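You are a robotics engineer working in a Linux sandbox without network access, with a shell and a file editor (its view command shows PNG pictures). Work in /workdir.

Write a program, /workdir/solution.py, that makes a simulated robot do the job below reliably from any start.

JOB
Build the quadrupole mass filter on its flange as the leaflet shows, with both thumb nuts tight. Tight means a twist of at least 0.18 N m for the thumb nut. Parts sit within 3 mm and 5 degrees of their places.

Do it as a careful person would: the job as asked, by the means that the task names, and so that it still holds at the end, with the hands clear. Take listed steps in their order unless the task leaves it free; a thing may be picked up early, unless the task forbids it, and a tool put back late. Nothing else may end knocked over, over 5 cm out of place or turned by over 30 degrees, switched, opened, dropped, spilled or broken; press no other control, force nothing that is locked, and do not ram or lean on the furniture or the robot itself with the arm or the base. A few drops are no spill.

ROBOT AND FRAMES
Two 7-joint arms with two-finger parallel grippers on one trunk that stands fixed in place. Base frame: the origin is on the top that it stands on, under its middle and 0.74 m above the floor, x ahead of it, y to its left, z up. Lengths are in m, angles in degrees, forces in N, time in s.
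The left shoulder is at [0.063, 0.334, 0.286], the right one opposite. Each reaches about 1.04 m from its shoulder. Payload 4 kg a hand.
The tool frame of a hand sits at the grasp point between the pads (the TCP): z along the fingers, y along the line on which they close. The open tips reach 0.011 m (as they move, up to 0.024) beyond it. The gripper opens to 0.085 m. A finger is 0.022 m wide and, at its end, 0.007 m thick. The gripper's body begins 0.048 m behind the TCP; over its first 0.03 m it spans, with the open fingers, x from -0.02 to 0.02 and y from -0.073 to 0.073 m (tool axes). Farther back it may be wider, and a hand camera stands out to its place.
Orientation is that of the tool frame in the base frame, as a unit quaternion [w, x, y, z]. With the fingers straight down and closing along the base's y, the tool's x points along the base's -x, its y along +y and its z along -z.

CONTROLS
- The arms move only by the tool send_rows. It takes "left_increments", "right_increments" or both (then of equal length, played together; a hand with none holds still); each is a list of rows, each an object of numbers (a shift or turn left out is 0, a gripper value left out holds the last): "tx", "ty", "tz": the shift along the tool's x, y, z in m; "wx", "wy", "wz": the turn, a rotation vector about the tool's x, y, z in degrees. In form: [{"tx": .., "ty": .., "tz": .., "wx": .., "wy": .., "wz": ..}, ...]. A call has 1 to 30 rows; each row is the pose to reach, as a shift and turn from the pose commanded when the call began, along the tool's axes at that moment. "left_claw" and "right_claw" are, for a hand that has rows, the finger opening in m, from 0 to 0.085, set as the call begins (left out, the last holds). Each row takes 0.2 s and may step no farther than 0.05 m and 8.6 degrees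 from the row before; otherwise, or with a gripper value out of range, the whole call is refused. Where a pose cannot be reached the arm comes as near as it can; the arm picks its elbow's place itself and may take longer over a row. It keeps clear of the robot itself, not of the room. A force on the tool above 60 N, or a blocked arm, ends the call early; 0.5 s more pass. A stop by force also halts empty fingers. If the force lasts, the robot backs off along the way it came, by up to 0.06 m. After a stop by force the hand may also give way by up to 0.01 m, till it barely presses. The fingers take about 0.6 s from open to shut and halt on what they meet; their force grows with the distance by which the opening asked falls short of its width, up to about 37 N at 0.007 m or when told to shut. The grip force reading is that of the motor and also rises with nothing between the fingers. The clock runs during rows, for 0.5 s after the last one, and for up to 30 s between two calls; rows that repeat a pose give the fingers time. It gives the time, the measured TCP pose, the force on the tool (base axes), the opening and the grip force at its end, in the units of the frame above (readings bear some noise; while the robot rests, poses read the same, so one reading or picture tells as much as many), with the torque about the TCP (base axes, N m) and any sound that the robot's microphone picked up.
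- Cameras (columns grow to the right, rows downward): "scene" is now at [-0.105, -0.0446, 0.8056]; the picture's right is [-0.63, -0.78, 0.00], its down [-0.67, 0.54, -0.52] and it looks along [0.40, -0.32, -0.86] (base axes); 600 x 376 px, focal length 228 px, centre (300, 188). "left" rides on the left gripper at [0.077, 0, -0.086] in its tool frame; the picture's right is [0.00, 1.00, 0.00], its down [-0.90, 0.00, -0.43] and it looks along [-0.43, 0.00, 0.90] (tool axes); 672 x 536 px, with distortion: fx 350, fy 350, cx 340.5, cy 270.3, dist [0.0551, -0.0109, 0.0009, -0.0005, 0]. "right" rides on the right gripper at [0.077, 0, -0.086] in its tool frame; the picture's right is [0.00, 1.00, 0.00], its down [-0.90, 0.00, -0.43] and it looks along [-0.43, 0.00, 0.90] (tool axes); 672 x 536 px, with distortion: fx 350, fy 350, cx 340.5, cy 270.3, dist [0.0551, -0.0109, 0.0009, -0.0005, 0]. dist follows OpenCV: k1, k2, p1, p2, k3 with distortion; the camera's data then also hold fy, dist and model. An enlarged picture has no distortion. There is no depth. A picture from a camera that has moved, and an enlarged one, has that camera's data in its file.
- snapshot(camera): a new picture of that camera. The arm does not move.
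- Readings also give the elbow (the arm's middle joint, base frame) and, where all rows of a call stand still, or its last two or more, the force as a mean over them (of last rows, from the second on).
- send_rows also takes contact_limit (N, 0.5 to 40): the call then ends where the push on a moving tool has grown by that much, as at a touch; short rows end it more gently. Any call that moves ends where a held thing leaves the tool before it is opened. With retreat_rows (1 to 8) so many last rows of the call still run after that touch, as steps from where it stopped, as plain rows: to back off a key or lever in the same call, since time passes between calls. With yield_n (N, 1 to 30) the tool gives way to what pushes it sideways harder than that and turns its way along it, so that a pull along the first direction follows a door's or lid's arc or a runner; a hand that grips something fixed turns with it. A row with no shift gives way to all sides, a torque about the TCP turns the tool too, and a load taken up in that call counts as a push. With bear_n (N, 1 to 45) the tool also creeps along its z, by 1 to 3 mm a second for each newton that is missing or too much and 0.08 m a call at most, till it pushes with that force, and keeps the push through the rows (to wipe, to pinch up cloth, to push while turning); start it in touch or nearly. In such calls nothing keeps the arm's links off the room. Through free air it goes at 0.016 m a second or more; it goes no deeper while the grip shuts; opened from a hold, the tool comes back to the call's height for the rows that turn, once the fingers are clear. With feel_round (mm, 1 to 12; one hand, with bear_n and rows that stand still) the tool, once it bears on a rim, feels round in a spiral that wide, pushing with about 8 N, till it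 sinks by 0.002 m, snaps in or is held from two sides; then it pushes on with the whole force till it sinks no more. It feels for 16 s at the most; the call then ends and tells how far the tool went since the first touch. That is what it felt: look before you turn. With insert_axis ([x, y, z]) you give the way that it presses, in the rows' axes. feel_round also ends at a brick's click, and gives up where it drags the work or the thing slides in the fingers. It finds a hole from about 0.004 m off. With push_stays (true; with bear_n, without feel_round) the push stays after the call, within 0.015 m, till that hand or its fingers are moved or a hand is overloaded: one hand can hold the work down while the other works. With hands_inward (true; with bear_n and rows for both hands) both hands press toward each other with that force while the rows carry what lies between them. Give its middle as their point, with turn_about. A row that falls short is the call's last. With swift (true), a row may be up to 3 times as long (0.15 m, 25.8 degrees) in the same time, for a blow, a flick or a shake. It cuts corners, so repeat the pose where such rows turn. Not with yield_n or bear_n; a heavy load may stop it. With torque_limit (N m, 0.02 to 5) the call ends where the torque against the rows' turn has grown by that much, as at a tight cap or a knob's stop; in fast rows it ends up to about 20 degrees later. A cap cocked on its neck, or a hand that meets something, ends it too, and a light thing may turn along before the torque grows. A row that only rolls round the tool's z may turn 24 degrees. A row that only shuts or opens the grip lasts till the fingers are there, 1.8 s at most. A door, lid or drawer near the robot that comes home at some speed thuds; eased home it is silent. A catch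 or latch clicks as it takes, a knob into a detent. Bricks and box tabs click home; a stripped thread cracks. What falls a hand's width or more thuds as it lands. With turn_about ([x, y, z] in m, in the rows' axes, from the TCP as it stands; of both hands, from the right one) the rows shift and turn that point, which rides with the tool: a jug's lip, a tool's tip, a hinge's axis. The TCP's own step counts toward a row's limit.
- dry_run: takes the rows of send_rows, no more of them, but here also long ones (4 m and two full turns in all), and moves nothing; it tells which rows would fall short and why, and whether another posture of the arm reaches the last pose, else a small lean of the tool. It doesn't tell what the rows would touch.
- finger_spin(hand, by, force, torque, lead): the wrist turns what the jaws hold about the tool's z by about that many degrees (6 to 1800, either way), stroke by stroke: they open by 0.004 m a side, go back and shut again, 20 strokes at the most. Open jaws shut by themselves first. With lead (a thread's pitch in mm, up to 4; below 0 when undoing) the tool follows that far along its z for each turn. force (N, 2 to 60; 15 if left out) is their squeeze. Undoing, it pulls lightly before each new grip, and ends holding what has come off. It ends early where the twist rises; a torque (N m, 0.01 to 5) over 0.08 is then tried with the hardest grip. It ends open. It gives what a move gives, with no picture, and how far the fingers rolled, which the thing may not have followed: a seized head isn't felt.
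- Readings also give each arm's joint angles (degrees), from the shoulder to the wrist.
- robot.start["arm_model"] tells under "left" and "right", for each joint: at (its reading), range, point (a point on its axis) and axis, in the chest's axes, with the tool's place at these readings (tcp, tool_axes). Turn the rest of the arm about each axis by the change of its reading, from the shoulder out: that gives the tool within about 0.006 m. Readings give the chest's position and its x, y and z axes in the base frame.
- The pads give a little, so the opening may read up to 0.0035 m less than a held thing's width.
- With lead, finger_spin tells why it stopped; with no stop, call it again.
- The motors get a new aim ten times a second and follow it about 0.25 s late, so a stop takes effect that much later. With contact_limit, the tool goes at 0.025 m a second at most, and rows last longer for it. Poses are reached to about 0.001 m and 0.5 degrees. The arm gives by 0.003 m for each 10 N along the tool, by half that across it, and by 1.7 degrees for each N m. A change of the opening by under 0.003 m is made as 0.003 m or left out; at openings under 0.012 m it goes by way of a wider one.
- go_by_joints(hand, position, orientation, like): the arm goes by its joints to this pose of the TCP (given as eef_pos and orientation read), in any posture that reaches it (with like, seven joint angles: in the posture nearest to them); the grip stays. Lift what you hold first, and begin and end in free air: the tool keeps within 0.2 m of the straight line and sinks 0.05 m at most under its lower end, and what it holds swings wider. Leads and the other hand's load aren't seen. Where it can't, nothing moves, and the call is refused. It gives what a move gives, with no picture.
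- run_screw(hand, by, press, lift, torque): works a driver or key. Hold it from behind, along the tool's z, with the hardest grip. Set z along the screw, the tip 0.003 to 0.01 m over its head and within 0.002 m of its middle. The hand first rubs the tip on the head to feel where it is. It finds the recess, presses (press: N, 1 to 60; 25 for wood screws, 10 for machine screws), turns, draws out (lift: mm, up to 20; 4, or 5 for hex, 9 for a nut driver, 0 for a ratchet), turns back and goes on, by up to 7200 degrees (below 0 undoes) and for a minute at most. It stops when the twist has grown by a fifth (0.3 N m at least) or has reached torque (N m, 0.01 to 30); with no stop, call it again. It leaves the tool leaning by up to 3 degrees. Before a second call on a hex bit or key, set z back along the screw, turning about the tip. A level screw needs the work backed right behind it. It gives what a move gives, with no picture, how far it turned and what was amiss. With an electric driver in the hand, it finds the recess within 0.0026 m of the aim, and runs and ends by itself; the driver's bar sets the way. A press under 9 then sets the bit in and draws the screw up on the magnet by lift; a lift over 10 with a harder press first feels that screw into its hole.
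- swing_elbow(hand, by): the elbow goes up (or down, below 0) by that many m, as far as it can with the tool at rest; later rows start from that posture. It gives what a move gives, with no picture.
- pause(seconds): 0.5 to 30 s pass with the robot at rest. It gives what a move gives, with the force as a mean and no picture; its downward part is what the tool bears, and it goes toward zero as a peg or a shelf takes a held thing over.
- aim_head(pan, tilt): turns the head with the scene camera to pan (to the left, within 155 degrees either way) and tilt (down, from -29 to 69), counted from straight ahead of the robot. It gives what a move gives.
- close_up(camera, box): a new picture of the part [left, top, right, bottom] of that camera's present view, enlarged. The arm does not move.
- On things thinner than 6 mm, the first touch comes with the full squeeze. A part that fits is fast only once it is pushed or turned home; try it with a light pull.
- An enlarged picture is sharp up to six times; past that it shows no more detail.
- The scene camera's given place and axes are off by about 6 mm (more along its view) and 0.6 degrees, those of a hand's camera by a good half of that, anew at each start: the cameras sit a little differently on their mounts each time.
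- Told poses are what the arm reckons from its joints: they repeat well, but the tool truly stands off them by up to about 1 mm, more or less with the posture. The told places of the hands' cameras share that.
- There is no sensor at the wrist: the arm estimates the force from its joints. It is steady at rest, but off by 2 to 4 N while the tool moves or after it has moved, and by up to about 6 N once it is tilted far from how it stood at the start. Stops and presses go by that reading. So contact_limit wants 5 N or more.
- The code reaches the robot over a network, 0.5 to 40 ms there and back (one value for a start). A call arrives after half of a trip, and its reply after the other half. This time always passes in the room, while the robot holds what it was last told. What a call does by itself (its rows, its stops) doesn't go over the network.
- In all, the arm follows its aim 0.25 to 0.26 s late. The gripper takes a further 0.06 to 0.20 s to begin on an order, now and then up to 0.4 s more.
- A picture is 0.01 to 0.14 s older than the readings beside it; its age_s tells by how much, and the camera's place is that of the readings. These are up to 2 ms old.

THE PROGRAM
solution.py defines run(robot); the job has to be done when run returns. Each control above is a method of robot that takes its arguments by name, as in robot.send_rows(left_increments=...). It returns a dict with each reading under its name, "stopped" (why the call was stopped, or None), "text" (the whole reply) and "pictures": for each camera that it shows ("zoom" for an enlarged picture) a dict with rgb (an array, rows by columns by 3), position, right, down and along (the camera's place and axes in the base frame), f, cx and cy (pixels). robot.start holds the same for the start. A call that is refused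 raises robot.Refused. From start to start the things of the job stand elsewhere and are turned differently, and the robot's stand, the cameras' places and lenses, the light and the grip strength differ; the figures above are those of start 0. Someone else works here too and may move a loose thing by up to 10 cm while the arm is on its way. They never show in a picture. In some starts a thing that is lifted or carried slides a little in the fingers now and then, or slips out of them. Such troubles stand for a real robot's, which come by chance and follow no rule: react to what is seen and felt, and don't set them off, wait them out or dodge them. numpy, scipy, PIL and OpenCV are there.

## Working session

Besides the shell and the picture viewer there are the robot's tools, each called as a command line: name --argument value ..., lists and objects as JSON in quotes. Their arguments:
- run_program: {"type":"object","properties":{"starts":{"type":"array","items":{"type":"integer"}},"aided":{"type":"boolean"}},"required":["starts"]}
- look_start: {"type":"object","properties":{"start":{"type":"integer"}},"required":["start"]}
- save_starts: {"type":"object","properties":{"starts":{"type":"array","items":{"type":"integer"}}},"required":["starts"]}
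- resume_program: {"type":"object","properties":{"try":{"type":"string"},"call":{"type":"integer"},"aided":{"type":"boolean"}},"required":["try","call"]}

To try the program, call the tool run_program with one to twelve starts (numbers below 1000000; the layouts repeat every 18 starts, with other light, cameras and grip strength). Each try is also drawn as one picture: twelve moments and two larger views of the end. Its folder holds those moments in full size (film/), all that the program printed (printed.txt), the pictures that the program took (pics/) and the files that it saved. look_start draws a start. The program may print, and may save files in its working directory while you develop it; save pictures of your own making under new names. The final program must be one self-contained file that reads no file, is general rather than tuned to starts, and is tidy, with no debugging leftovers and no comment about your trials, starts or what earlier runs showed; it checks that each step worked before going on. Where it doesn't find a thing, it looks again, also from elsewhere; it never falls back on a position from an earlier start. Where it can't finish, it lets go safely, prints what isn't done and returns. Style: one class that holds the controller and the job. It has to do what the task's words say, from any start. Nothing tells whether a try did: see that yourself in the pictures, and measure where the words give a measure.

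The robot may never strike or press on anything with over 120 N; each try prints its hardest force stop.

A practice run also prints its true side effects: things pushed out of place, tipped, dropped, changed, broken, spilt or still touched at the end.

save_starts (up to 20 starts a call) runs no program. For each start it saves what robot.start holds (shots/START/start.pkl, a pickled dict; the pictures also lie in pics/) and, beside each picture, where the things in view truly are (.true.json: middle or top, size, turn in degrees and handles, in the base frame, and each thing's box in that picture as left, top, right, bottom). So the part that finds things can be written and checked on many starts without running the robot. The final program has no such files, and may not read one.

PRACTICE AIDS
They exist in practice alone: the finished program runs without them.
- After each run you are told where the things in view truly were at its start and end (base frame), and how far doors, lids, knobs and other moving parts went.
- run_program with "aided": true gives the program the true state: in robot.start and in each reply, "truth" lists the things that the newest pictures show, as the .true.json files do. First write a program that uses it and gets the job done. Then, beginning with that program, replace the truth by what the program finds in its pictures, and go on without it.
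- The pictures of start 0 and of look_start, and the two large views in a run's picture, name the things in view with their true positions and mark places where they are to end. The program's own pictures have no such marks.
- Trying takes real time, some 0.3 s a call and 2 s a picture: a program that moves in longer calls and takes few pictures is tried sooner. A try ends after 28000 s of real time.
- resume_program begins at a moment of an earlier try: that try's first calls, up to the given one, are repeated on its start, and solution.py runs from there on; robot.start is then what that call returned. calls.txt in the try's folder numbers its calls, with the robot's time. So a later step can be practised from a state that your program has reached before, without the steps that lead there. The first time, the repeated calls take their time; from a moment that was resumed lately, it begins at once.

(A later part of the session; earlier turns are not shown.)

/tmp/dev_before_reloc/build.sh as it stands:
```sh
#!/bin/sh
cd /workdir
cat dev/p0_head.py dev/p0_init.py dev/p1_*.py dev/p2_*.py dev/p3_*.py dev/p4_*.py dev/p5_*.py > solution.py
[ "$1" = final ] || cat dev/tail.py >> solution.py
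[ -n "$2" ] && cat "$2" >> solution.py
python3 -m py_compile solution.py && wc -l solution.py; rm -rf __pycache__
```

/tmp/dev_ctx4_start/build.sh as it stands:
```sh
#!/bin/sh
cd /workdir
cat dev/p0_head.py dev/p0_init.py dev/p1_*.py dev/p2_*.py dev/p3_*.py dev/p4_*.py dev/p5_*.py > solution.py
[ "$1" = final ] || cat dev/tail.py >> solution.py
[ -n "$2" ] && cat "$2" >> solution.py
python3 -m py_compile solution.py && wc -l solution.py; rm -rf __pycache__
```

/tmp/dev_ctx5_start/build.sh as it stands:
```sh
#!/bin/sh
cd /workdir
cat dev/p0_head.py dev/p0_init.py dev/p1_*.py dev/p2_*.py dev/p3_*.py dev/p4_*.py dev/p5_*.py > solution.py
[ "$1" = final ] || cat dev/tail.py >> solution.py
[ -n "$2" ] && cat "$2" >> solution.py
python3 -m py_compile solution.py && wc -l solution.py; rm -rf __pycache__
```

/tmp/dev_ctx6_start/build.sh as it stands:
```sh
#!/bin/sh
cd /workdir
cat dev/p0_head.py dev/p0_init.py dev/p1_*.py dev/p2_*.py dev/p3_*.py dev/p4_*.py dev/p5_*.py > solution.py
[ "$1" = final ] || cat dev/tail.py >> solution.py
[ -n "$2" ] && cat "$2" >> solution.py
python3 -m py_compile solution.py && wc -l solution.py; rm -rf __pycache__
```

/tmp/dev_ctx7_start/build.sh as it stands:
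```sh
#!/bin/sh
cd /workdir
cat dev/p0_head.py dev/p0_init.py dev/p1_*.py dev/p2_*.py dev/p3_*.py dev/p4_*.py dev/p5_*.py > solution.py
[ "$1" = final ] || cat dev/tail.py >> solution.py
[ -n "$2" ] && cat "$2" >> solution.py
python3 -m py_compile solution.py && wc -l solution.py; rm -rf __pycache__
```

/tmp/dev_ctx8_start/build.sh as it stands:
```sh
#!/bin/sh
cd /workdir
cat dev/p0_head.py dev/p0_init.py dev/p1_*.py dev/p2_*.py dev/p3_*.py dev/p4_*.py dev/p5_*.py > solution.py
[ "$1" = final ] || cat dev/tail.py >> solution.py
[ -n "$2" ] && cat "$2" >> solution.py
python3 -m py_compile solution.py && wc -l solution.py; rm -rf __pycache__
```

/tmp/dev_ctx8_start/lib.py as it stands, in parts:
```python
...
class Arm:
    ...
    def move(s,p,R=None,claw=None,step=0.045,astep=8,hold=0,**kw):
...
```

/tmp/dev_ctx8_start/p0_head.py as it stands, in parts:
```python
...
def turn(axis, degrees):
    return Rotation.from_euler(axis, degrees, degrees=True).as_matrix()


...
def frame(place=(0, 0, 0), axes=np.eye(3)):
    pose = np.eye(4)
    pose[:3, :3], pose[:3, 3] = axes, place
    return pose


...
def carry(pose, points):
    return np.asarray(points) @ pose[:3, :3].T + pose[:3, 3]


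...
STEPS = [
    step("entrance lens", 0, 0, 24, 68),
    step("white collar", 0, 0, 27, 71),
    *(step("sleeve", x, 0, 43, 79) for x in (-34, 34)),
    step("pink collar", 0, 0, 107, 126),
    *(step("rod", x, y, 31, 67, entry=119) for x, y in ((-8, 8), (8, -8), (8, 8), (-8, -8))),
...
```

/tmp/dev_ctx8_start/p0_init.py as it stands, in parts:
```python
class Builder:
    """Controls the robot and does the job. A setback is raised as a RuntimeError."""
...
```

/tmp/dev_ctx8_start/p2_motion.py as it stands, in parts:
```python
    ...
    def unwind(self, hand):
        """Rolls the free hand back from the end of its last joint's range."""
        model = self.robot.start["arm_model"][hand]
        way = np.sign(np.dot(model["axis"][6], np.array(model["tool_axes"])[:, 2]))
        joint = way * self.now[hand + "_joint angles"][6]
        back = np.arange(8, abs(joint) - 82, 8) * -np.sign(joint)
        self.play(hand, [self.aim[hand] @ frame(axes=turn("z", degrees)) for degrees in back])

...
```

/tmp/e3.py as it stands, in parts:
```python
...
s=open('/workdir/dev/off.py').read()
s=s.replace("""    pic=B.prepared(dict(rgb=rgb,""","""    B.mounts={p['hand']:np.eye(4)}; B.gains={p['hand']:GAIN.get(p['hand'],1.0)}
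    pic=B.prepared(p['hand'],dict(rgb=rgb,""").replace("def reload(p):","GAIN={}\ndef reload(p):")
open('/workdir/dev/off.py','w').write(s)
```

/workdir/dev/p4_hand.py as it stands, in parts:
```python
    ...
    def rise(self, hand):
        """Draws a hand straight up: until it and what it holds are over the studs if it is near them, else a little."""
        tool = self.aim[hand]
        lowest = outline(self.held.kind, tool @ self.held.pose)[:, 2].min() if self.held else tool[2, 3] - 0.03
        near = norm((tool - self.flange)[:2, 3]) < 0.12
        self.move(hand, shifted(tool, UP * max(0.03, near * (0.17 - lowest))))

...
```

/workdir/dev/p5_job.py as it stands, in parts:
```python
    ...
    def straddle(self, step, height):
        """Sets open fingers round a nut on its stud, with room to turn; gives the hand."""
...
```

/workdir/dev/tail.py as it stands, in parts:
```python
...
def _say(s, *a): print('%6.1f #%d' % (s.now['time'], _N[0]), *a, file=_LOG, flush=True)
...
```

```bash
cd /workdir && sed -n 1,58p dev/tail.py | cut -c1-260; sed -n 150,165p runs/050_start1077/dev.txt | cut -c1-200; grep -n "gripper_force" solution.py
```

```text
# ---- DEV HOOKS ----
import time as _t, pickle as _p, traceback as _tb
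np.set_printoptions(precision=1, suppress=True, linewidth=200)
_TQ = []; _LOG = open("dev.txt", "w"); _N = [0]; _PICS = []
_NAME = {'entrance lens':'entrance lens','white pole collar':'white collar','pink pole collar':'pink collar','exit lens':'exit lens','pole rod':'rod','long sleeve':'sleeve','short spacer':'spacer','thumb nut':'nut'}
def _d(T): return 'None' if T is None else '%s y%.1f t%.1f' % (T[:3, 3] * 1e3, azimuth(T[:3, 0]), angle(T[:3, 2], UP))
def _say(s, *a): print('%6.1f #%d' % (s.now['time'], _N[0]), *a, file=_LOG, flush=True)
def _err(s, kind, T):
    c = carry(T, UP * PARTS[kind].height / 2 + UP * .002 * (kind == 'exit lens')); tr = [t for t in getattr(s, 'truth', []) if _NAME.get(t['name']) == kind]
    if not tr: return ''
    t = min(tr, key=lambda t: norm(c - t['centre'])); return 'ERR %s tt%s' % ((c - t['centre']) * 1e3, t.get('tilt'))
def _hook(name, after):
    f = getattr(Builder, name)
    def g(s, *a, **k):
        t = _t.process_time()
        try: r = f(s, *a, **k)
        except Exception as e:
            if not getattr(e, 'told', 0): _say(s, 'RAISE in', name, repr(e)); e.told = 1
            raise
        m = after(s, r, *a, **k)
        if m: _say(s, name, m, '(%.1fs)' % (_t.process_time() - t))
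        return r
    setattr(Builder, name, g)
def _look(s, r, hand, *a, **k):
    r.number = len(_PICS); _PICS.append(dict(jpg=cv2.imencode('.jpg', np.ascontiguousarray(r.rgb[..., ::-1].clip(0, 255).round().astype('u1')), [1, 93])[1], pose=r.pose, f=r.f, centre=r.centre, margin=cv2.imencode('.png', (r.margin > 0).astype('u1'))[1], tool=
        state=dict(leaflet=s.leaflet, flange=s.flange, boards=dict(s.boards), seated=len(s.seated), astray=dict(s.astray), held=s.held and SimpleNamespace(**vars(s.held)), loose=[SimpleNamespace(kind=o.kind, pose=o.pose, merit=o.merit, support=o.support, looks
    s.last = []
def _fit(s, r, pictures, edges, *a, **k):
  for picture in pictures:
    if hasattr(picture, 'number'): _PICS[picture.number]['fits'].append((s.project(picture, s.visible_edges(edges, r.pose, picture.pose[:3, 3])[0]).astype('f2'), r.support, r.pose)); s.last.append(r.support)
def _sup(s): return 'pic%d sup %s' % (len(_PICS) - 1, ' '.join('%.2f' % v for v in getattr(s, 'last', [])[-6:]))
_hook('look', _look); _hook('fit', _fit)
_hook('play', lambda s, r, h, poses, *a, **k: None if r else 'MISS %s %s off %s F %s J %s' % (h, (s.now['stopped'] or '')[:50], (s.tool(h)[:3, 3] - poses[-1][:3, 3]) * 1e3, s.now[h + '_ft_force'], s.now[h + '_joint angles']))
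_hook('in_reach', lambda s, r, h, stops: None if r else 'NO %s %s' % (h, _d(stops[-1])))
_hook('solve_mount', lambda s, r, *a: None) if 0 else None
_hook('calibrate', lambda s, r, h: '%s %s mount %s %s flange %s' % (h, r, s.mounts[h][:3, 3] * 1e3, np.degrees(rotation_vector(s.mounts[h][:3, :3])), _d(s.flange)))
_hook('find_leaflet', lambda s, r: str([(l[:3] * 1e3, azimuth(l[3:6])) for l in s.leaflet]))
_hook('prepare', lambda s, r: str({k: [(v * 1e3).astype(int).tolist() for v in l] for k, l in s.leads.items()}))
_hook('survey', lambda s, r, place, *a: 'pic%d at %s boards %s: ' % (len(_PICS) - 1, place * 1e3, [k[0] for k in s.boards]) + '; '.join('%s %s t%.0f s%.2f' % (o.kind[:4], (middle_of(o.kind, o.pose) * 1e3).astype(int), angle(o.pose[:3, 2], UP), o.support) for o
_hook('approach', lambda s, g, *a, **k: 'NO WAY' if g is None else ('' if g.direct else 'DETOUR ') + '%s %s %s lean %.0f hold %s open %.0f %s %s' % (g.hand, g.part.kind, _d(g.part.pose), angle(g.hold[:3, 2], -UP) * np.sign(-g.hold[0, 2] + 1e-9), carry(g.hold, 
_hook('examine', lambda s, r, q: 'pic%d %s -> ' % (len(_PICS) - 1, middle_of(q.kind, q.pose) * 1e3) + ''.join('%s az%.0f t%.1f s%.2f %s' % (middle_of(o.kind, o.pose) * 1e3, azimuth(o.pose[:3, 2]), angle(o.pose[:3, 2], UP), o.support, _err(s, o.kind, o.pose)) f
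_hook('push', lambda s, r, o: '%s -> %s' % (middle_of(o.kind, o.pose) * 1e3, s.astray[o.kind] * 1e3))
_hook('take', lambda s, r, g: 'w %.1f' % (s.now[g.hand + '_gripper_width'] * 1e3))
_hook('measure_flange', lambda s, r, h: '%s %s %s' % (r, _d(s.flange), _sup(s)))
_hook('check_grip', lambda s, r, h: '%s in flange %s %s' % (_sup(s), _d(inv(s.flange) @ s.tool(h) @ s.held.pose), _err(s, s.held.kind, s.tool(h) @ s.held.pose)))
_hook('enter', lambda s, r, st: 'spin %.0f release %.1f' % (azimuth(r[0][:3, 0]), r[1] * 1e3))
_lg = Builder.let_go
def _let(s): _say(s, 'let_go at %.1f F %s' % (s.held_height() * 1e3, s.now[s.held.hand + '_ft_force'])); return _lg(s)
Builder.let_go = _let
_hook('inspect', lambda s, r, st: '%s %s %s %s' % (st.kind, _d(None if r is None else inv(s.flange) @ r), _sup(s), '' if r is None else _err(s, st.kind, r)))
for _n in ('install', 'free', 'run_down', 'tighten'): _hook(_n, lambda s, r, st, *a: 'DONE ' + st.kind)
_hook('set_down', lambda s, r: str({k: v * 1e3 for k, v in s.astray.items()}))
for _n in ('recover', 'carry_to_flange', 'locate', 'travel', 'park'): _hook(_n, lambda s, r, *a, **k: None)
def _wr(s, r, st):
    m = '%s %s' % (r, ' '.join(_TQ)); _TQ.clear(); return m
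_hook('wring', _wr)
 493.4 #390 enter spin -165 release 120.0 (0.5s)
 497.1 #393 check_grip pic97 sup 0.62 0.64 0.64 in flange [ 34.   -0.1 128.7] y-165.1 t0.0 ERR [-1.   0.4  0.4] tt0 (0.2s)
 498.6 #394 let_go at 119.9 F [-1.1, 0.6, 1.6]
 503.4 #399 measure_flange True [ 378.9 -188.9    0.1] y-0.0 t0.0 pic98 sup 0.83 (0.2s)
 503.4 #400 inspect spacer [ 34.5  -0.1 119. ] y-0.0 t0.0 pic99 sup 0.74 ERR [-0.5  1.  -0.4] tt0 (0.3s)
 503.4 #400 install DONE spacer (3.2s)
 507.6 #403 survey pic100 at [ 112.2 -187.3    0.2] boards ['p', 'l']: exit [  57 -141   18] t2 s0.89 TRUE [  59 -141   20] t0 (1.3s)
 517.5 #411 approach left exit lens [  58.9 -140.1   15. ] y172.1 t0.7 lean 0 hold [ 0.  0. -4.] open 52 pic102 sup 0.75 ERR [-0.1  0.8 -1.5] tt0 (0.4s)
 521.6 #414 take w 40.0 (0.0s)
 526.9 #418 measure_flange True [ 379.9 -188.5   -0.2] y-0.0 t0.0 pic103 sup 0.75 (0.1s)
 527.9 #421 check_grip pic104 sup 0.63 0.72 0.73 in flange [ -0.3   0.6 162. ] y-179.7 t0.8 ERR [-0.3  1.  -1.8] tt1 (0.3s)
 531.6 #424 check_grip pic105 sup 0.75 0.76 0.77 in flange [ -0.2   0.3 147.1] y179.7 t0.2 ERR [-0.3  0.8 -1.7] tt1 (0.3s)
 531.6 #424 enter spin 180 release 135.0 (0.6s)
 550.5 #426 feel_home None F [-4.7, -4.6, 7.2] | ["left joints allow a turn about the tool's z of: [270.0, -140.0]", 'the left tool went since the first touch: [0.0002, 0.0009, -0.0001]'] (0.0s)
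 550.5 #426 let_go at 132.0 F [-4.7, -4.6, 7.2]
 553.4 #428 play MISS left  off [ 2.3  1.6 -5.5] F [-1.5, -0.6, -0.7] J [46.2, 49.4, -29.7, 56.7, 23.4, 78.9, -72.0] (0.0s)
```

```bash
cd /workdir && cat > dev/margin.py <<'EOF'

_tighten = Builder.tighten
def _tighten2(s, step):
    _tighten(s, step)
    if step is not STEPS[-1]: return
    for st in STEPS[-2:]:
        hand = s.straddle(st, st.seat[2])
        def state():
            t = s.robot.snapshot(camera=hand)['truth']; me = carry(s.flange, st.seat)
            n = min([o for o in t if o['name'] == 'thumb nut'], key=lambda o: norm(np.array(o['centre'])[:2] - me[:2]))
            f = [o['yaw'] for o in t if o['name'] == 'quadrupole flange']
            return n['yaw'], f[0] if f else np.nan
        a = [state()]
        s.move(hand, s.aim[hand], opening=0); F = s.robot.pause(seconds=0.5)[hand + '_gripper_force']
        for i in range(3):
            s.move(hand, s.aim[hand] @ frame(axes=turn('z', 25))); a.append(state())
        w = lambda x: (x + 180) % 360 - 180
        _say(s, 'MARGIN grip %.0f nut' % F, [w(a[0][0] - a[0][1] - n + f) for n, f in a[1:]], 'flange', [f for n, f in a])
        s.move(hand, s.aim[hand], opening=0.035); s.rise(hand); s.unwind(hand)
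Builder.tighten = _tighten2
EOF
rm -rf runs/04*/pics runs/050*/pics; dev/build.sh dev dev/margin.py
```

```text
1746 solution.py
```

run_program --starts '[1077,212,213,214,215,216,217,218,219,220,222,223]' --aided true

```text
start 1077: the program ran to its end; ended at 1080 s after 577 calls; force stops 0; side effects: none; picture: runs/056_start1077/film.png
truly, at the start (base frame, m): entrance lens middle [0.049, -0.217, 0.018], turned -8.0 degrees; white pole collar middle [0.168, -0.233, 0.024], turned -8.0 degrees; pink pole collar middle [0.166, -0.174, 0.022], turned 172.0 degrees; exit lens middle [0.059, -0.141, 0.02], turned -8.0 degrees; pole rod middle [0.582, -0.136, 0.058], turned 3.0 degrees; pole rod middle [0.626, -0.133, 0.058], turned 3.0 degrees; pole rod middle [0.67, -0.131, 0.058], turned 3.0 degrees; pole rod middle [0.714, -0.129, 0.058], turned 3.0 degrees; long sleeve middle [0.585, -0.192, 0.04], turned 3.0 degrees; short spacer middle [0.647, -0.257, 0.016], turned 120.0 degrees; long sleeve middle [0.717, -0.185, 0.04], turned 3.0 degrees; short spacer middle [0.633, -0.205, 0.016], turned 96.0 degrees; thumb nut middle [0.578, -0.23, 0.016], turned -126.0 degrees; thumb nut middle [0.694, -0.238, 0.016], turned 3.0 degrees; quadrupole leaflet middle [0.73, 0.024, 0.133], turned -1.0 degrees; pole board middle [0.651, -0.188, 0.019], turned 3.0 degrees
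truly, at the end (base frame, m): entrance lens middle [0.376, -0.193, 0.025], turned -7.0 degrees; white pole collar middle [0.377, -0.192, 0.035], turned -7.0 degrees; pink pole collar middle [0.376, -0.193, 0.113], turned 173.0 degrees; exit lens middle [0.377, -0.193, 0.137], turned -7.0 degrees; pole rod middle [0.385, -0.185, 0.081], turned -18.0 degrees; pole rod middle [0.383, -0.201, 0.081], turned 13.0 degrees; pole rod middle [0.369, -0.184, 0.081], turned -8.0 degrees; pole rod middle [0.368, -0.2, 0.081], turned -18.0 degrees; long sleeve middle [0.342, -0.188, 0.075], turned -20.0 degrees; short spacer middle [0.342, -0.188, 0.126], turned 114.0 degrees; long sleeve middle [0.41, -0.196, 0.075], turned -32.0 degrees; short spacer middle [0.41, -0.197, 0.126], turned -176.0 degrees; thumb nut middle [0.342, -0.188, 0.144], turned 155.0 degrees; thumb nut middle [0.41, -0.197, 0.144], turned -61.0 degrees; blue lab t-shirt middle [0.267, 0.042, 0.044], its own corners (two of the hem, then the upper outer ends) [[0.276, -0.052, 0.004], [0.248, 0.052, 0.002], [0.396, -0.038, 0.012], [0.208, -0.027, 0.001]], the middle of its top edge [0.3, 0.153, 0.004], 12% lying open
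The mass filter is built, and both thumb nuts are tight.

start 212: the program ran to its end; ended at 1059 s after 589 calls; force stops 0; side effects: none; picture: runs/056_start212/film.png
truly, at the start (base frame, m): entrance lens middle [0.054, -0.21, 0.018], turned -7.0 degrees; white pole collar middle [0.189, -0.239, 0.024], turned 42.0 degrees; pink pole collar middle [0.161, -0.123, 0.021], turned -86.0 degrees; exit lens middle [0.063, -0.135, 0.02], turned -7.0 degrees; pole rod middle [0.58, -0.127, 0.058], turned -2.0 degrees; pole rod middle [0.624, -0.128, 0.058], turned -2.0 degrees; pole rod middle [0.668, -0.129, 0.058], turned -2.0 degrees; pole rod middle [0.712, -0.131, 0.058], turned -2.0 degrees; long sleeve middle [0.578, -0.183, 0.04], turned -2.0 degrees; short spacer middle [0.622, -0.165, 0.016], turned 44.0 degrees; long sleeve middle [0.71, -0.187, 0.04], turned -2.0 degrees; short spacer middle [0.591, -0.155, 0.016], turned -78.0 degrees; thumb nut middle [0.622, -0.223, 0.016], turned -61.0 degrees; blue lab t-shirt middle [0.267, 0.042, 0.044], its own corners (two of the hem, then the upper outer ends) [[0.276, -0.052, 0.004], [0.248, 0.052, 0.002], [0.396, -0.038, 0.012], [0.208, -0.027, 0.001]], the middle of its top edge [0.3, 0.153, 0.004], 12% lying open; quadrupole flange middle [0.38, -0.19, 0.077], turned 0.0 degrees; quadrupole leaflet middle [0.638, 0.095, 0.133], turned -5.0 degrees
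truly, at the end (base frame, m): entrance lens middle [0.381, -0.19, 0.025], turned 0.0 degrees; white pole collar middle [0.381, -0.191, 0.035], turned 180.0 degrees; pink pole collar middle [0.381, -0.19, 0.113], turned -180.0 degrees; exit lens middle [0.381, -0.191, 0.137], turned 0.0 degrees; pole rod middle [0.389, -0.183, 0.081], turned -12.0 degrees; pole rod middle [0.389, -0.199, 0.081], turned -7.0 degrees; pole rod middle [0.373, -0.183, 0.081], turned -3.0 degrees; pole rod middle [0.373, -0.199, 0.081], turned -14.0 degrees; long sleeve middle [0.347, -0.19, 0.075], turned -1.0 degrees; short spacer middle [0.347, -0.19, 0.126], turned -28.0 degrees; long sleeve middle [0.415, -0.191, 0.075], turned -29.0 degrees; short spacer middle [0.415, -0.191, 0.126], turned -154.0 degrees; thumb nut middle [0.415, -0.19, 0.144], turned -93.0 degrees; thumb nut middle [0.347, -0.19, 0.144], turned 21.0 degrees; blue lab t-shirt middle [0.267, 0.042, 0.044], its own corners (two of the hem, then the upper outer ends) [[0.276, -0.052, 0.004], [0.248, 0.052, 0.002], [0.396, -0.038, 0.012], [0.208, -0.027, 0.001]], the middle of its top edge [0.3, 0.153, 0.004], 12% lying open
Setback: the white collar slipped out of the fingers.
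The mass filter is built, and both thumb nuts are tight.

start 213: the program ran to its end; ended at 1090 s after 560 calls; force stops 0; side effects: none; picture: runs/056_start213/film.png
truly, at the start (base frame, m): entrance lens middle [0.049, -0.217, 0.018], turned -8.0 degrees; white pole collar middle [0.168, -0.233, 0.024], turned -8.0 degrees; pink pole collar middle [0.166, -0.174, 0.022], turned 172.0 degrees; exit lens middle [0.059, -0.141, 0.02], turned -8.0 degrees; pole rod middle [0.582, -0.136, 0.058], turned 3.0 degrees; pole rod middle [0.626, -0.133, 0.058], turned 3.0 degrees; pole rod middle [0.67, -0.131, 0.058], turned 3.0 degrees; pole rod middle [0.714, -0.129, 0.058], turned 3.0 degrees; long sleeve middle [0.585, -0.192, 0.04], turned 3.0 degrees; short spacer middle [0.647, -0.257, 0.016], turned 120.0 degrees; long sleeve middle [0.717, -0.185, 0.04], turned 3.0 degrees; short spacer middle [0.633, -0.205, 0.016], turned 96.0 degrees; thumb nut middle [0.578, -0.23, 0.016], turned -126.0 degrees; thumb nut middle [0.694, -0.238, 0.016], turned 3.0 degrees; quadrupole leaflet middle [0.73, 0.024, 0.133], turned -1.0 degrees; pole board middle [0.651, -0.188, 0.019], turned 3.0 degrees
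truly, at the end (base frame, m): entrance lens middle [0.377, -0.191, 0.025], turned -5.0 degrees; white pole collar middle [0.377, -0.191, 0.035], turned -5.0 degrees; pink pole collar middle [0.378, -0.191, 0.113], turned 175.0 degrees; exit lens middle [0.378, -0.192, 0.137], turned -6.0 degrees; pole rod middle [0.386, -0.184, 0.081], turned -16.0 degrees; pole rod middle [0.37, -0.183, 0.081], turned 13.0 degrees; pole rod middle [0.385, -0.2, 0.081], turned -9.0 degrees; pole rod middle [0.369, -0.198, 0.081], turned -17.0 degrees; long sleeve middle [0.344, -0.188, 0.075], turned -14.0 degrees; short spacer middle [0.344, -0.188, 0.126], turned 116.0 degrees; long sleeve middle [0.411, -0.195, 0.075], turned -29.0 degrees; short spacer middle [0.412, -0.195, 0.126], turned -177.0 degrees; thumb nut middle [0.412, -0.195, 0.144], turned 171.0 degrees; thumb nut middle [0.344, -0.189, 0.144], turned -41.0 degrees; blue lab t-shirt middle [0.267, 0.042, 0.044], its own corners (two of the hem, then the upper outer ends) [[0.276, -0.052, 0.004], [0.248, 0.052, 0.002], [0.396, -0.038, 0.012], [0.208, -0.027, 0.001]], the middle of its top edge [0.3, 0.153, 0.004], 12% lying open
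The mass filter is built, and both thumb nuts are tight.

start 214: the program ran to its end; ended at 1221 s after 679 calls; force stops 0; side effects: none; picture: runs/056_start214/film.png
truly, at the start (base frame, m): entrance lens middle [0.045, -0.209, 0.018], turned 4.0 degrees; white pole collar middle [0.165, -0.2, 0.024], turned 4.0 degrees; pink pole collar middle [0.159, -0.124, 0.022], turned 4.0 degrees; exit lens middle [0.039, -0.134, 0.02], turned 4.0 degrees; pole rod middle [0.584, -0.137, 0.058], turned 1.0 degrees; pole rod middle [0.628, -0.136, 0.058], turned 1.0 degrees; pole rod middle [0.672, -0.136, 0.058], turned 1.0 degrees; pole rod middle [0.716, -0.135, 0.058], turned 1.0 degrees; long sleeve middle [0.585, -0.193, 0.04], turned 1.0 degrees; short spacer middle [0.655, -0.251, 0.016], turned 149.0 degrees; long sleeve middle [0.717, -0.191, 0.04], turned 1.0 degrees; short spacer middle [0.691, -0.22, 0.016], turned -64.0 degrees; thumb nut middle [0.606, -0.248, 0.016], turned -35.0 degrees; blue lab t-shirt middle [0.267, 0.042, 0.044], its own corners (two of the hem, then the upper outer ends) [[0.276, -0.052, 0.004], [0.248, 0.052, 0.002], [0.396, -0.038, 0.012], [0.208, -0.027, 0.001]], the middle of its top edge [0.3, 0.153, 0.004], 12% lying open; quadrupole flange middle [0.38, -0.19, 0.077], turned 0.0 degrees; quadrupole leaflet middle [0.665, 0.055, 0.133], turned -15.0 degrees
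truly, at the end (base frame, m): entrance lens middle [0.379, -0.19, 0.025], turned 0.0 degrees; white pole collar middle [0.38, -0.189, 0.035], turned 0.0 degrees; pink pole collar middle [0.38, -0.19, 0.113], turned 0.0 degrees; exit lens middle [0.38, -0.19, 0.137], turned 180.0 degrees; pole rod middle [0.388, -0.181, 0.081], turned -11.0 degrees; pole rod middle [0.388, -0.197, 0.081], turned 13.0 degrees; pole rod middle [0.372, -0.181, 0.081], turned 0.0 degrees; pole rod middle [0.372, -0.197, 0.081], turned -12.0 degrees; long sleeve middle [0.346, -0.189, 0.075], turned -12.0 degrees; short spacer middle [0.414, -0.19, 0.126], turned 161.0 degrees; long sleeve middle [0.414, -0.19, 0.075], turned -23.0 degrees; short spacer middle [0.346, -0.19, 0.126], turned -61.0 degrees; thumb nut middle [0.414, -0.19, 0.144], turned 69.0 degrees; thumb nut middle [0.346, -0.19, 0.144], turned -83.0 degrees; blue lab t-shirt middle [0.267, 0.042, 0.044], its own corners (two of the hem, then the upper outer ends) [[0.276, -0.052, 0.004], [0.248, 0.052, 0.002], [0.396, -0.038, 0.012], [0.208, -0.027, 0.001]], the middle of its top edge [0.3, 0.153, 0.004], 12% lying open
Setback: the pink collar slipped out of the fingers.
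Setback: the nut slipped out of the fingers.
The mass filter is built, and both thumb nuts are tight.

start 215: the program ran to its end; ended at 1092 s after 564 calls; force stops 0; side effects: none; picture: runs/056_start215/film.png
truly, at the start (base frame, m): entrance lens middle [0.05, -0.228, 0.018], turned 0.0 degrees; white pole collar middle [0.191, -0.261, 0.022], turned 37.0 degrees; pink pole collar middle [0.17, -0.152, 0.022], turned 0.0 degrees; exit lens middle [0.05, -0.152, 0.02], turned 0.0 degrees; pole rod middle [0.581, -0.144, 0.058], turned -9.0 degrees; pole rod middle [0.624, -0.151, 0.058], turned -9.0 degrees; pole rod middle [0.668, -0.158, 0.058], turned -9.0 degrees; pole rod middle [0.711, -0.165, 0.058], turned -9.0 degrees; long sleeve middle [0.572, -0.199, 0.04], turned -9.0 degrees; short spacer middle [0.7, -0.246, 0.016], turned -8.0 degrees; long sleeve middle [0.702, -0.22, 0.04], turned -9.0 degrees; short spacer middle [0.659, -0.213, 0.016], turned -9.0 degrees; thumb nut middle [0.588, -0.254, 0.016], turned -9.0 degrees; thumb nut middle [0.652, -0.244, 0.016], turned 79.0 degrees; quadrupole leaflet middle [0.65, 0.094, 0.133], turned 2.0 degrees; pole board middle [0.637, -0.209, 0.019], turned -9.0 degrees
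truly, at the end (base frame, m): entrance lens middle [0.38, -0.191, 0.025], turned 0.0 degrees; white pole collar middle [0.38, -0.19, 0.035], turned 180.0 degrees; pink pole collar middle [0.38, -0.19, 0.113], turned 0.0 degrees; exit lens middle [0.38, -0.19, 0.137], turned 180.0 degrees; pole rod middle [0.388, -0.199, 0.081], turned 8.0 degrees; pole rod middle [0.372, -0.182, 0.081], turned -3.0 degrees; pole rod middle [0.388, -0.182, 0.081], turned -29.0 degrees; pole rod middle [0.372, -0.199, 0.081], turned -28.0 degrees; long sleeve middle [0.347, -0.19, 0.075], turned -11.0 degrees; short spacer middle [0.346, -0.19, 0.126], turned -56.0 degrees; long sleeve middle [0.415, -0.19, 0.075], turned -37.0 degrees; short spacer middle [0.414, -0.19, 0.126], turned -57.0 degrees; thumb nut middle [0.346, -0.19, 0.144], turned -53.0 degrees; thumb nut middle [0.414, -0.19, 0.144], turned -11.0 degrees; blue lab t-shirt middle [0.267, 0.042, 0.044], its own corners (two of the hem, then the upper outer ends) [[0.276, -0.052, 0.004], [0.248, 0.052, 0.002], [0.396, -0.039, 0.012], [0.208, -0.027, 0.001]], the middle of its top edge [0.3, 0.152, 0.004], 12% lying open
The mass filter is built, and both thumb nuts are tight.

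start 216: the program ran to its end; ended at 1064 s after 552 calls; force stops 0; side effects: none; picture: runs/056_start216/film.png
truly, at the start (base frame, m): entrance lens middle [0.038, -0.2, 0.018], turned -4.0 degrees; white pole collar middle [0.159, -0.225, 0.024], turned -174.0 degrees; pink pole collar middle [0.163, -0.133, 0.022], turned -4.0 degrees; exit lens middle [0.043, -0.124, 0.02], turned -4.0 degrees; pole rod middle [0.601, -0.121, 0.058], turned -12.0 degrees; pole rod middle [0.644, -0.131, 0.058], turned -12.0 degrees; pole rod middle [0.687, -0.14, 0.058], turned -12.0 degrees; pole rod middle [0.73, -0.149, 0.058], turned -12.0 degrees; long sleeve middle [0.589, -0.176, 0.04], turned -12.0 degrees; short spacer middle [0.65, -0.18, 0.016], turned 15.0 degrees; long sleeve middle [0.718, -0.204, 0.04], turned -12.0 degrees; short spacer middle [0.619, -0.225, 0.016], turned -159.0 degrees; thumb nut middle [0.584, -0.21, 0.016], turned 80.0 degrees; thumb nut middle [0.674, -0.229, 0.016], turned -6.0 degrees; blue lab t-shirt middle [0.267, 0.042, 0.044], its own corners (two of the hem, then the upper outer ends) [[0.276, -0.052, 0.004], [0.248, 0.052, 0.002], [0.396, -0.039, 0.012], [0.208, -0.027, 0.001]], the middle of its top edge [0.3, 0.152, 0.004], 12% lying open; quadrupole flange middle [0.38, -0.19, 0.077], turned 0.0 degrees
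truly, at the end (base frame, m): entrance lens middle [0.375, -0.192, 0.025], turned -7.0 degrees; white pole collar middle [0.375, -0.192, 0.035], turned 173.0 degrees; pink pole collar middle [0.375, -0.192, 0.113], turned -7.0 degrees; exit lens middle [0.375, -0.192, 0.137], turned -7.0 degrees; pole rod middle [0.382, -0.201, 0.081], turned -12.0 degrees; pole rod middle [0.368, -0.183, 0.081], turned -8.0 degrees; pole rod middle [0.384, -0.185, 0.081], turned -43.0 degrees; pole rod middle [0.366, -0.199, 0.081], turned -42.0 degrees; long sleeve middle [0.341, -0.187, 0.075], turned -18.0 degrees; short spacer middle [0.409, -0.196, 0.126], turned -25.0 degrees; long sleeve middle [0.409, -0.196, 0.075], turned -16.0 degrees; short spacer middle [0.341, -0.188, 0.126], turned -150.0 degrees; thumb nut middle [0.341, -0.187, 0.144], turned -8.0 degrees; thumb nut middle [0.408, -0.196, 0.144], turned -109.0 degrees; blue lab t-shirt middle [0.267, 0.042, 0.044], its own corners (two of the hem, then the upper outer ends) [[0.276, -0.052, 0.004], [0.248, 0.052, 0.002], [0.396, -0.039, 0.012], [0.208, -0.027, 0.001]], the middle of its top edge [0.3, 0.152, 0.004], 12% lying open; quadrupole leaflet middle [0.637, 0.151, 0.133], turned -13.0 degrees
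The mass filter is built, and both thumb nuts are tight.

start 217: the program ran to its end; ended at 1054 s after 545 calls; force stops 0; side effects: none; picture: runs/056_start217/film.png
truly, at the start (base frame, m): entrance lens middle [0.155, -0.205, 0.018], turned -14.0 degrees; white pole collar middle [0.239, -0.246, 0.024], turned 13.0 degrees; pink pole collar middle [0.29, -0.161, 0.022], turned -14.0 degrees; exit lens middle [0.174, -0.132, 0.02], turned -14.0 degrees; pole rod middle [0.672, -0.136, 0.058], turned 1.0 degrees; pole rod middle [0.716, -0.136, 0.058], turned 1.0 degrees; pole rod middle [0.76, -0.135, 0.058], turned 1.0 degrees; pole rod middle [0.804, -0.135, 0.058], turned 1.0 degrees; long sleeve middle [0.672, -0.192, 0.04], turned 1.0 degrees; short spacer middle [0.769, -0.2, 0.016], turned -140.0 degrees; long sleeve middle [0.804, -0.191, 0.04], turned 1.0 degrees; short spacer middle [0.815, -0.235, 0.016], turned -69.0 degrees; thumb nut middle [0.698, -0.244, 0.016], turned 1.0 degrees; thumb nut middle [0.78, -0.243, 0.016], turned 1.0 degrees; quadrupole flange middle [0.48, -0.19, 0.077], turned 0.0 degrees; blue lab t-shirt middle [0.367, 0.042, 0.044], its own corners (two of the hem, then the upper outer ends) [[0.376, -0.052, 0.004], [0.348, 0.052, 0.002], [0.496, -0.038, 0.012], [0.308, -0.027, 0.001]], the middle of its top edge [0.4, 0.153, 0.004], 12% lying open
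truly, at the end (base frame, m): entrance lens middle [0.48, -0.19, 0.025], turned 0.0 degrees; white pole collar middle [0.48, -0.19, 0.035], turned 180.0 degrees; pink pole collar middle [0.48, -0.19, 0.113], turned 0.0 degrees; exit lens middle [0.48, -0.19, 0.137], turned 0.0 degrees; pole rod middle [0.472, -0.182, 0.081], turned 2.0 degrees; pole rod middle [0.488, -0.198, 0.081], turned -42.0 degrees; pole rod middle [0.489, -0.182, 0.081], turned -11.0 degrees; pole rod middle [0.472, -0.198, 0.081], turned -8.0 degrees; long sleeve middle [0.446, -0.19, 0.075], turned -28.0 degrees; long sleeve middle [0.514, -0.19, 0.075], turned -16.0 degrees; short spacer middle [0.446, -0.19, 0.126], turned -67.0 degrees; thumb nut middle [0.446, -0.19, 0.144], turned -65.0 degrees; thumb nut middle [0.514, -0.19, 0.144], turned -66.0 degrees; blue lab t-shirt middle [0.367, 0.042, 0.044], its own corners (two of the hem, then the upper outer ends) [[0.376, -0.052, 0.004], [0.348, 0.052, 0.002], [0.496, -0.038, 0.012], [0.308, -0.027, 0.001]], the middle of its top edge [0.4, 0.153, 0.004], 12% lying open
The mass filter is built, and both thumb nuts are tight.

start 218: the program ran to its end; ended at 1067 s after 557 calls; force stops 0; side effects: none; picture: runs/056_start218/film.png
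truly, at the start (base frame, m): entrance lens middle [0.065, -0.227, 0.018], turned 2.0 degrees; white pole collar middle [0.182, -0.213, 0.024], turned 175.0 degrees; pink pole collar middle [0.182, -0.147, 0.022], turned 2.0 degrees; exit lens middle [0.062, -0.151, 0.02], turned 2.0 degrees; pole rod middle [0.575, -0.166, 0.058], turned 8.0 degrees; pole rod middle [0.619, -0.159, 0.058], turned 8.0 degrees; pole rod middle [0.662, -0.153, 0.058], turned 8.0 degrees; pole rod middle [0.706, -0.147, 0.058], turned 8.0 degrees; long sleeve middle [0.583, -0.221, 0.04], turned 8.0 degrees; short spacer middle [0.656, -0.244, 0.016], turned -93.0 degrees; long sleeve middle [0.714, -0.202, 0.04], turned 8.0 degrees; short spacer middle [0.67, -0.208, 0.016], turned 8.0 degrees; thumb nut middle [0.6, -0.258, 0.016], turned 105.0 degrees; thumb nut middle [0.696, -0.257, 0.016], turned 8.0 degrees; quadrupole leaflet middle [0.656, 0.02, 0.133], turned -1.0 degrees; pole board middle [0.649, -0.212, 0.019], turned 8.0 degrees
truly, at the end (base frame, m): entrance lens middle [0.379, -0.19, 0.025], turned 0.0 degrees; white pole collar middle [0.38, -0.191, 0.035], turned 180.0 degrees; pink pole collar middle [0.38, -0.191, 0.113], turned 0.0 degrees; exit lens middle [0.379, -0.19, 0.137], turned 180.0 degrees; pole rod middle [0.372, -0.183, 0.081], turned 19.0 degrees; pole rod middle [0.388, -0.183, 0.081], turned -19.0 degrees; pole rod middle [0.388, -0.199, 0.081], turned 10.0 degrees; pole rod middle [0.372, -0.198, 0.081], turned -17.0 degrees; long sleeve middle [0.346, -0.19, 0.075], turned -21.0 degrees; short spacer middle [0.346, -0.19, 0.126], turned -67.0 degrees; long sleeve middle [0.414, -0.191, 0.075], turned 52.0 degrees; short spacer middle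 [0.414, -0.191, 0.126], turned 11.0 degrees; thumb nut middle [0.414, -0.19, 0.144], turned 58.0 degrees; thumb nut middle [0.346, -0.19, 0.144], turned -12.0 degrees; blue lab t-shirt middle [0.267, 0.042, 0.044], its own corners (two of the hem, then the upper outer ends) [[0.276, -0.052, 0.004], [0.248, 0.052, 0.002], [0.396, -0.039, 0.012], [0.208, -0.027, 0.001]], the middle of its top edge [0.3, 0.152, 0.004], 12% lying open
The mass filter is built, and both thumb nuts are tight.

start 219: the program ran to its end; ended at 1086 s after 573 calls; force stops 0; side effects: none; picture: runs/056_start219/film.png
truly, at the start (base frame, m): entrance lens middle [0.056, -0.231, 0.018], turned -2.0 degrees; white pole collar middle [0.176, -0.234, 0.024], turned -2.0 degrees; pink pole collar middle [0.168, -0.171, 0.022], turned 176.0 degrees; exit lens middle [0.058, -0.155, 0.02], turned -2.0 degrees; pole rod middle [0.582, -0.142, 0.058], turned 5.0 degrees; pole rod middle [0.626, -0.138, 0.058], turned 5.0 degrees; pole rod middle [0.67, -0.134, 0.058], turned 5.0 degrees; pole rod middle [0.714, -0.131, 0.058], turned 5.0 degrees; long sleeve middle [0.587, -0.198, 0.04], turned 5.0 degrees; short spacer middle [0.615, -0.184, 0.016], turned 65.0 degrees; long sleeve middle [0.718, -0.186, 0.04], turned 5.0 degrees; short spacer middle [0.666, -0.184, 0.016], turned -77.0 degrees; thumb nut middle [0.646, -0.232, 0.016], turned 32.0 degrees; thumb nut middle [0.698, -0.24, 0.016], turned 5.0 degrees; quadrupole leaflet middle [0.74, 0.044, 0.133], turned 6.0 degrees; pole board middle [0.653, -0.192, 0.019], turned 5.0 degrees
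truly, at the end (base frame, m): entrance lens middle [0.379, -0.19, 0.025], turned 0.0 degrees; white pole collar middle [0.38, -0.19, 0.035], turned 0.0 degrees; pink pole collar middle [0.38, -0.19, 0.113], turned 180.0 degrees; exit lens middle [0.38, -0.19, 0.137], turned -1.0 degrees; pole rod middle [0.388, -0.182, 0.081], turned -32.0 degrees; pole rod middle [0.388, -0.198, 0.081], turned 2.0 degrees; pole rod middle [0.372, -0.182, 0.081], turned 19.0 degrees; pole rod middle [0.372, -0.198, 0.081], turned -11.0 degrees; long sleeve middle [0.346, -0.19, 0.075], turned -8.0 degrees; short spacer middle [0.346, -0.19, 0.126], turned 139.0 degrees; long sleeve middle [0.414, -0.19, 0.075], turned -24.0 degrees; short spacer middle [0.414, -0.191, 0.126], turned -21.0 degrees; thumb nut middle [0.414, -0.19, 0.144], turned -25.0 degrees; thumb nut middle [0.346, -0.19, 0.144], turned -75.0 degrees; blue lab t-shirt middle [0.267, 0.042, 0.044], its own corners (two of the hem, then the upper outer ends) [[0.276, -0.052, 0.004], [0.248, 0.052, 0.002], [0.396, -0.038, 0.012], [0.208, -0.027, 0.001]], the middle of its top edge [0.3, 0.153, 0.004], 12% lying open
Setback: the fingers met something on their way to the nut.
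The mass filter is built, and both thumb nuts are tight.

start 220: the program ran to its end; ended at 1085 s after 560 calls; force stops 0; side effects: none; picture: runs/056_start220/film.png
truly, at the start (base frame, m): entrance lens middle [0.047, -0.225, 0.018], turned 2.0 degrees; white pole collar middle [0.167, -0.222, 0.024], turned 2.0 degrees; pink pole collar middle [0.165, -0.146, 0.022], turned 2.0 degrees; exit lens middle [0.045, -0.149, 0.02], turned 2.0 degrees; pole rod middle [0.597, -0.125, 0.058], turned -8.0 degrees; pole rod middle [0.64, -0.131, 0.058], turned -8.0 degrees; pole rod middle [0.684, -0.137, 0.058], turned -8.0 degrees; pole rod middle [0.727, -0.143, 0.058], turned -8.0 degrees; long sleeve middle [0.589, -0.18, 0.04], turned -8.0 degrees; short spacer middle [0.648, -0.162, 0.016], turned 80.0 degrees; long sleeve middle [0.72, -0.199, 0.04], turned -8.0 degrees; short spacer middle [0.647, -0.217, 0.016], turned 101.0 degrees; thumb nut middle [0.591, -0.22, 0.016], turned 32.0 degrees; thumb nut middle [0.688, -0.247, 0.016], turned -8.0 degrees; quadrupole leaflet middle [0.678, 0.034, 0.133], turned 1.0 degrees; blue lab t-shirt middle [0.267, 0.042, 0.044], its own corners (two of the hem, then the upper outer ends) [[0.276, -0.052, 0.004], [0.248, 0.052, 0.002], [0.396, -0.039, 0.012], [0.208, -0.027, 0.001]], the middle of its top edge [0.3, 0.152, 0.004], 12% lying open
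truly, at the end (base frame, m): entrance lens middle [0.38, -0.19, 0.025], turned 0.0 degrees; white pole collar middle [0.381, -0.19, 0.035], turned 0.0 degrees; pink pole collar middle [0.38, -0.19, 0.113], turned 0.0 degrees; exit lens middle [0.38, -0.19, 0.137], turned -180.0 degrees; pole rod middle [0.389, -0.182, 0.081], turned -24.0 degrees; pole rod middle [0.389, -0.198, 0.081], turned 0.0 degrees; pole rod middle [0.373, -0.182, 0.081], turned 7.0 degrees; pole rod middle [0.372, -0.198, 0.081], turned -38.0 degrees; long sleeve middle [0.346, -0.19, 0.075], turned -25.0 degrees; short spacer middle [0.414, -0.19, 0.126], turned 13.0 degrees; long sleeve middle [0.414, -0.19, 0.075], turned -22.0 degrees; short spacer middle [0.346, -0.19, 0.126], turned 128.0 degrees; thumb nut middle [0.414, -0.19, 0.144], turned 10.0 degrees; thumb nut middle [0.346, -0.19, 0.144], turned -32.0 degrees; blue lab t-shirt middle [0.267, 0.042, 0.044], its own corners (two of the hem, then the upper outer ends) [[0.276, -0.052, 0.004], [0.248, 0.052, 0.002], [0.396, -0.039, 0.012], [0.208, -0.027, 0.001]], the middle of its top edge [0.3, 0.152, 0.004], 12% lying open
The mass filter is built, and both thumb nuts are tight.

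start 222: the program ran to its end; ended at 1050 s after 566 calls; force stops 0; side effects: none; picture: runs/056_start222/film.png
truly, at the start (base frame, m): entrance lens middle [0.157, -0.245, 0.018], turned 4.0 degrees; white pole collar middle [0.277, -0.237, 0.024], turned 4.0 degrees; pink pole collar middle [0.249, -0.147, 0.022], turned -107.0 degrees; exit lens middle [0.152, -0.169, 0.02], turned 4.0 degrees; pole rod middle [0.677, -0.197, 0.058], turned 35.0 degrees; pole rod middle [0.713, -0.172, 0.058], turned 35.0 degrees; pole rod middle [0.749, -0.147, 0.058], turned 35.0 degrees; pole rod middle [0.785, -0.122, 0.058], turned 35.0 degrees; long sleeve middle [0.709, -0.243, 0.04], turned 35.0 degrees; short spacer middle [0.717, -0.204, 0.016], turned 32.0 degrees; long sleeve middle [0.817, -0.168, 0.04], turned 35.0 degrees; short spacer middle [0.754, -0.179, 0.016], turned -81.0 degrees; thumb nut middle [0.793, -0.211, 0.016], turned 119.0 degrees; blue lab t-shirt middle [0.367, 0.042, 0.044], its own corners (two of the hem, then the upper outer ends) [[0.376, -0.052, 0.004], [0.348, 0.052, 0.002], [0.496, -0.039, 0.012], [0.308, -0.027, 0.001]], the middle of its top edge [0.4, 0.152, 0.004], 12% lying open; quadrupole flange middle [0.48, -0.19, 0.077], turned 0.0 degrees; lens board middle [0.214, -0.203, 0.008], turned 4.0 degrees
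truly, at the end (base frame, m): entrance lens middle [0.481, -0.19, 0.025], turned 0.0 degrees; white pole collar middle [0.48, -0.191, 0.035], turned 0.0 degrees; pink pole collar middle [0.48, -0.19, 0.113], turned -180.0 degrees; exit lens middle [0.48, -0.19, 0.137], turned 0.0 degrees; pole rod middle [0.472, -0.182, 0.081], turned 24.0 degrees; pole rod middle [0.488, -0.199, 0.081], turned 35.0 degrees; pole rod middle [0.488, -0.182, 0.081], turned 34.0 degrees; pole rod middle [0.472, -0.198, 0.081], turned 15.0 degrees; long sleeve middle [0.446, -0.19, 0.075], turned 65.0 degrees; short spacer middle [0.446, -0.19, 0.126], turned 105.0 degrees; long sleeve middle [0.514, -0.19, 0.075], turned 19.0 degrees; short spacer middle [0.514, -0.19, 0.126], turned -6.0 degrees; thumb nut middle [0.446, -0.19, 0.144], turned 167.0 degrees; thumb nut middle [0.514, -0.19, 0.144], turned 112.0 degrees; blue lab t-shirt middle [0.367, 0.042, 0.044], its own corners (two of the hem, then the upper outer ends) [[0.376, -0.052, 0.004], [0.348, 0.052, 0.002], [0.496, -0.039, 0.012], [0.308, -0.027, 0.001]], the middle of its top edge [0.4, 0.152, 0.004], 12% lying open
The mass filter is built, and both thumb nuts are tight.

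start 223: the program ran to its end; ended at 1079 s after 568 calls; force stops 0; side effects: none; picture: runs/056_start223/film.png
truly, at the start (base frame, m): entrance lens middle [0.053, -0.231, 0.018], turned 9.0 degrees; white pole collar middle [0.185, -0.221, 0.022], turned 91.0 degrees; pink pole collar middle [0.159, -0.137, 0.022], turned 9.0 degrees; exit lens middle [0.041, -0.156, 0.02], turned 9.0 degrees; pole rod middle [0.585, -0.155, 0.058], turned 10.0 degrees; pole rod middle [0.628, -0.148, 0.058], turned 10.0 degrees; pole rod middle [0.672, -0.14, 0.058], turned 10.0 degrees; pole rod middle [0.715, -0.132, 0.058], turned 10.0 degrees; long sleeve middle [0.595, -0.21, 0.04], turned 10.0 degrees; short spacer middle [0.638, -0.203, 0.016], turned 10.0 degrees; long sleeve middle [0.725, -0.187, 0.04], turned 10.0 degrees; short spacer middle [0.691, -0.21, 0.016], turned 9.0 degrees; thumb nut middle [0.607, -0.254, 0.016], turned -45.0 degrees; thumb nut middle [0.691, -0.248, 0.016], turned -141.0 degrees; quadrupole leaflet middle [0.632, 0.149, 0.133], turned 11.0 degrees; pole board middle [0.66, -0.199, 0.019], turned 10.0 degrees
truly, at the end (base frame, m): entrance lens middle [0.373, -0.192, 0.025], turned 170.0 degrees; white pole collar middle [0.373, -0.192, 0.035], turned 169.0 degrees; pink pole collar middle [0.374, -0.192, 0.113], turned -10.0 degrees; exit lens middle [0.374, -0.193, 0.137], turned 170.0 degrees; pole rod middle [0.383, -0.186, 0.081], turned -20.0 degrees; pole rod middle [0.367, -0.183, 0.081], turned 10.0 degrees; pole rod middle [0.38, -0.202, 0.081], turned 4.0 degrees; pole rod middle [0.364, -0.199, 0.081], turned -22.0 degrees; long sleeve middle [0.34, -0.186, 0.075], turned -17.0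 degrees; short spacer middle [0.34, -0.187, 0.126], turned -3.0 degrees; long sleeve middle [0.407, -0.198, 0.075], turned 43.0 degrees; short spacer middle [0.407, -0.199, 0.126], turned 75.0 degrees; thumb nut middle [0.34, -0.186, 0.144], turned -109.0 degrees; thumb nut middle [0.407, -0.198, 0.144], turned 159.0 degrees; blue lab t-shirt middle [0.267, 0.042, 0.044], its own corners (two of the hem, then the upper outer ends) [[0.276, -0.052, 0.004], [0.248, 0.052, 0.002], [0.396, -0.039, 0.012], [0.208, -0.027, 0.001]], the middle of its top edge [0.3, 0.152, 0.004], 12% lying open; quadrupole leaflet middle [0.632, 0.149, 0.133], turned 11.0 degrees
The mass filter is built, and both thumb nuts are tight.
```

```bash
cd /workdir && cp /tmp/final_v2.py solution.py && for d in runs/056_*; do echo $d $(grep "wring" $d/dev.txt | awk '{n=0; for(i=1;i<=NF;i++) if($i ~ /\//) n++; printf "%s%d ", ($0 ~ /True/ ? "" : "F"), n}'); grep -h MARGIN $d/dev.txt | cut -c13-; done
```

```text
runs/056_start1077 17 17
MARGIN grip 43 nut [0.0, 1.0, 1.0] flange [-1.0, -1.0, -1.0, -1.0]
MARGIN grip 43 nut [0.0, 1.0, 1.0] flange [-1.0, -1.0, -4.0, -7.0]
runs/056_start212 F23 6 8
MARGIN grip 23 nut [0.0, 1.0, 1.0] flange [0.0, 0.0, 0.0, 0.0]
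MARGIN grip 23 nut [1.0, 2.0, 3.0] flange [0.0, 0.0, 0.0, 0.0]
runs/056_start213 14 13
MARGIN grip 36 nut [0.0, 1.0, 1.0] flange [-1.0, -1.0, -1.0, -2.0]
MARGIN grip 36 nut [1.0, 2.0, 2.0] flange [-2.0, -2.0, -2.0, -5.0]
runs/056_start214 9 F23 11
MARGIN grip 43 nut [6.0, 27.0, 28.0] flange [0.0, 0.0, 0.0, 0.0]
MARGIN grip 43 nut [2.0, 3.0, 3.0] flange [0.0, 0.0, 0.0, 0.0]
runs/056_start215 9 15
MARGIN grip 31 nut [0.0, 1.0, 2.0] flange [0.0, 0.0, 0.0, 0.0]
MARGIN grip 31 nut [1.0, 1.0, 2.0] flange [0.0, 0.0, 0.0, 0.0]
runs/056_start216 13 11
MARGIN grip 37 nut [3.0, 3.0, 4.0] flange [-2.0, -2.0, -2.0, -3.0]
MARGIN grip 37 nut [2.0, 2.0, 2.0] flange [-3.0, -3.0, -5.0, -8.0]
runs/056_start217 11 10
MARGIN grip 36 nut [0.0, 1.0, 1.0] flange [0.0, 0.0, 0.0, 0.0]
MARGIN grip 35 nut [1.0, 1.0, 2.0] flange [0.0, 0.0, 0.0, 0.0]
runs/056_start218 8 8
MARGIN grip 26 nut [1.0, 2.0, 2.0] flange [0.0, 0.0, 0.0, 0.0]
MARGIN grip 26 nut [0.0, 1.0, 1.0] flange [0.0, 0.0, 0.0, 0.0]
runs/056_start219 14 11
MARGIN grip 36 nut [0.0, 1.0, 1.0] flange [0.0, 0.0, 0.0, 0.0]
MARGIN grip 36 nut [0.0, 1.0, 1.0] flange [0.0, 0.0, 0.0, 0.0]
runs/056_start220 7 11
MARGIN grip 22 nut [0.0, 0.0, 1.0] flange [0.0, 0.0, 0.0, 0.0]
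MARGIN grip 22 nut [0.0, 0.0, 0.0] flange [0.0, 0.0, 0.0, 0.0]
runs/056_start222 15 11
MARGIN grip 30 nut [0.0, 1.0, 1.0] flange [0.0, 0.0, 0.0, 0.0]
MARGIN grip 30 nut [0.0, 1.0, 1.0] flange [0.0, 0.0, 0.0, 0.0]
runs/056_start223 11 14
MARGIN grip 38 nut [3.0, 3.0, 4.0] flange [-3.0, -3.0, -3.0, -3.0]
MARGIN grip 39 nut [2.0, 4.0, 5.0] flange [-3.0, -3.0, -5.0, -10.0]
```

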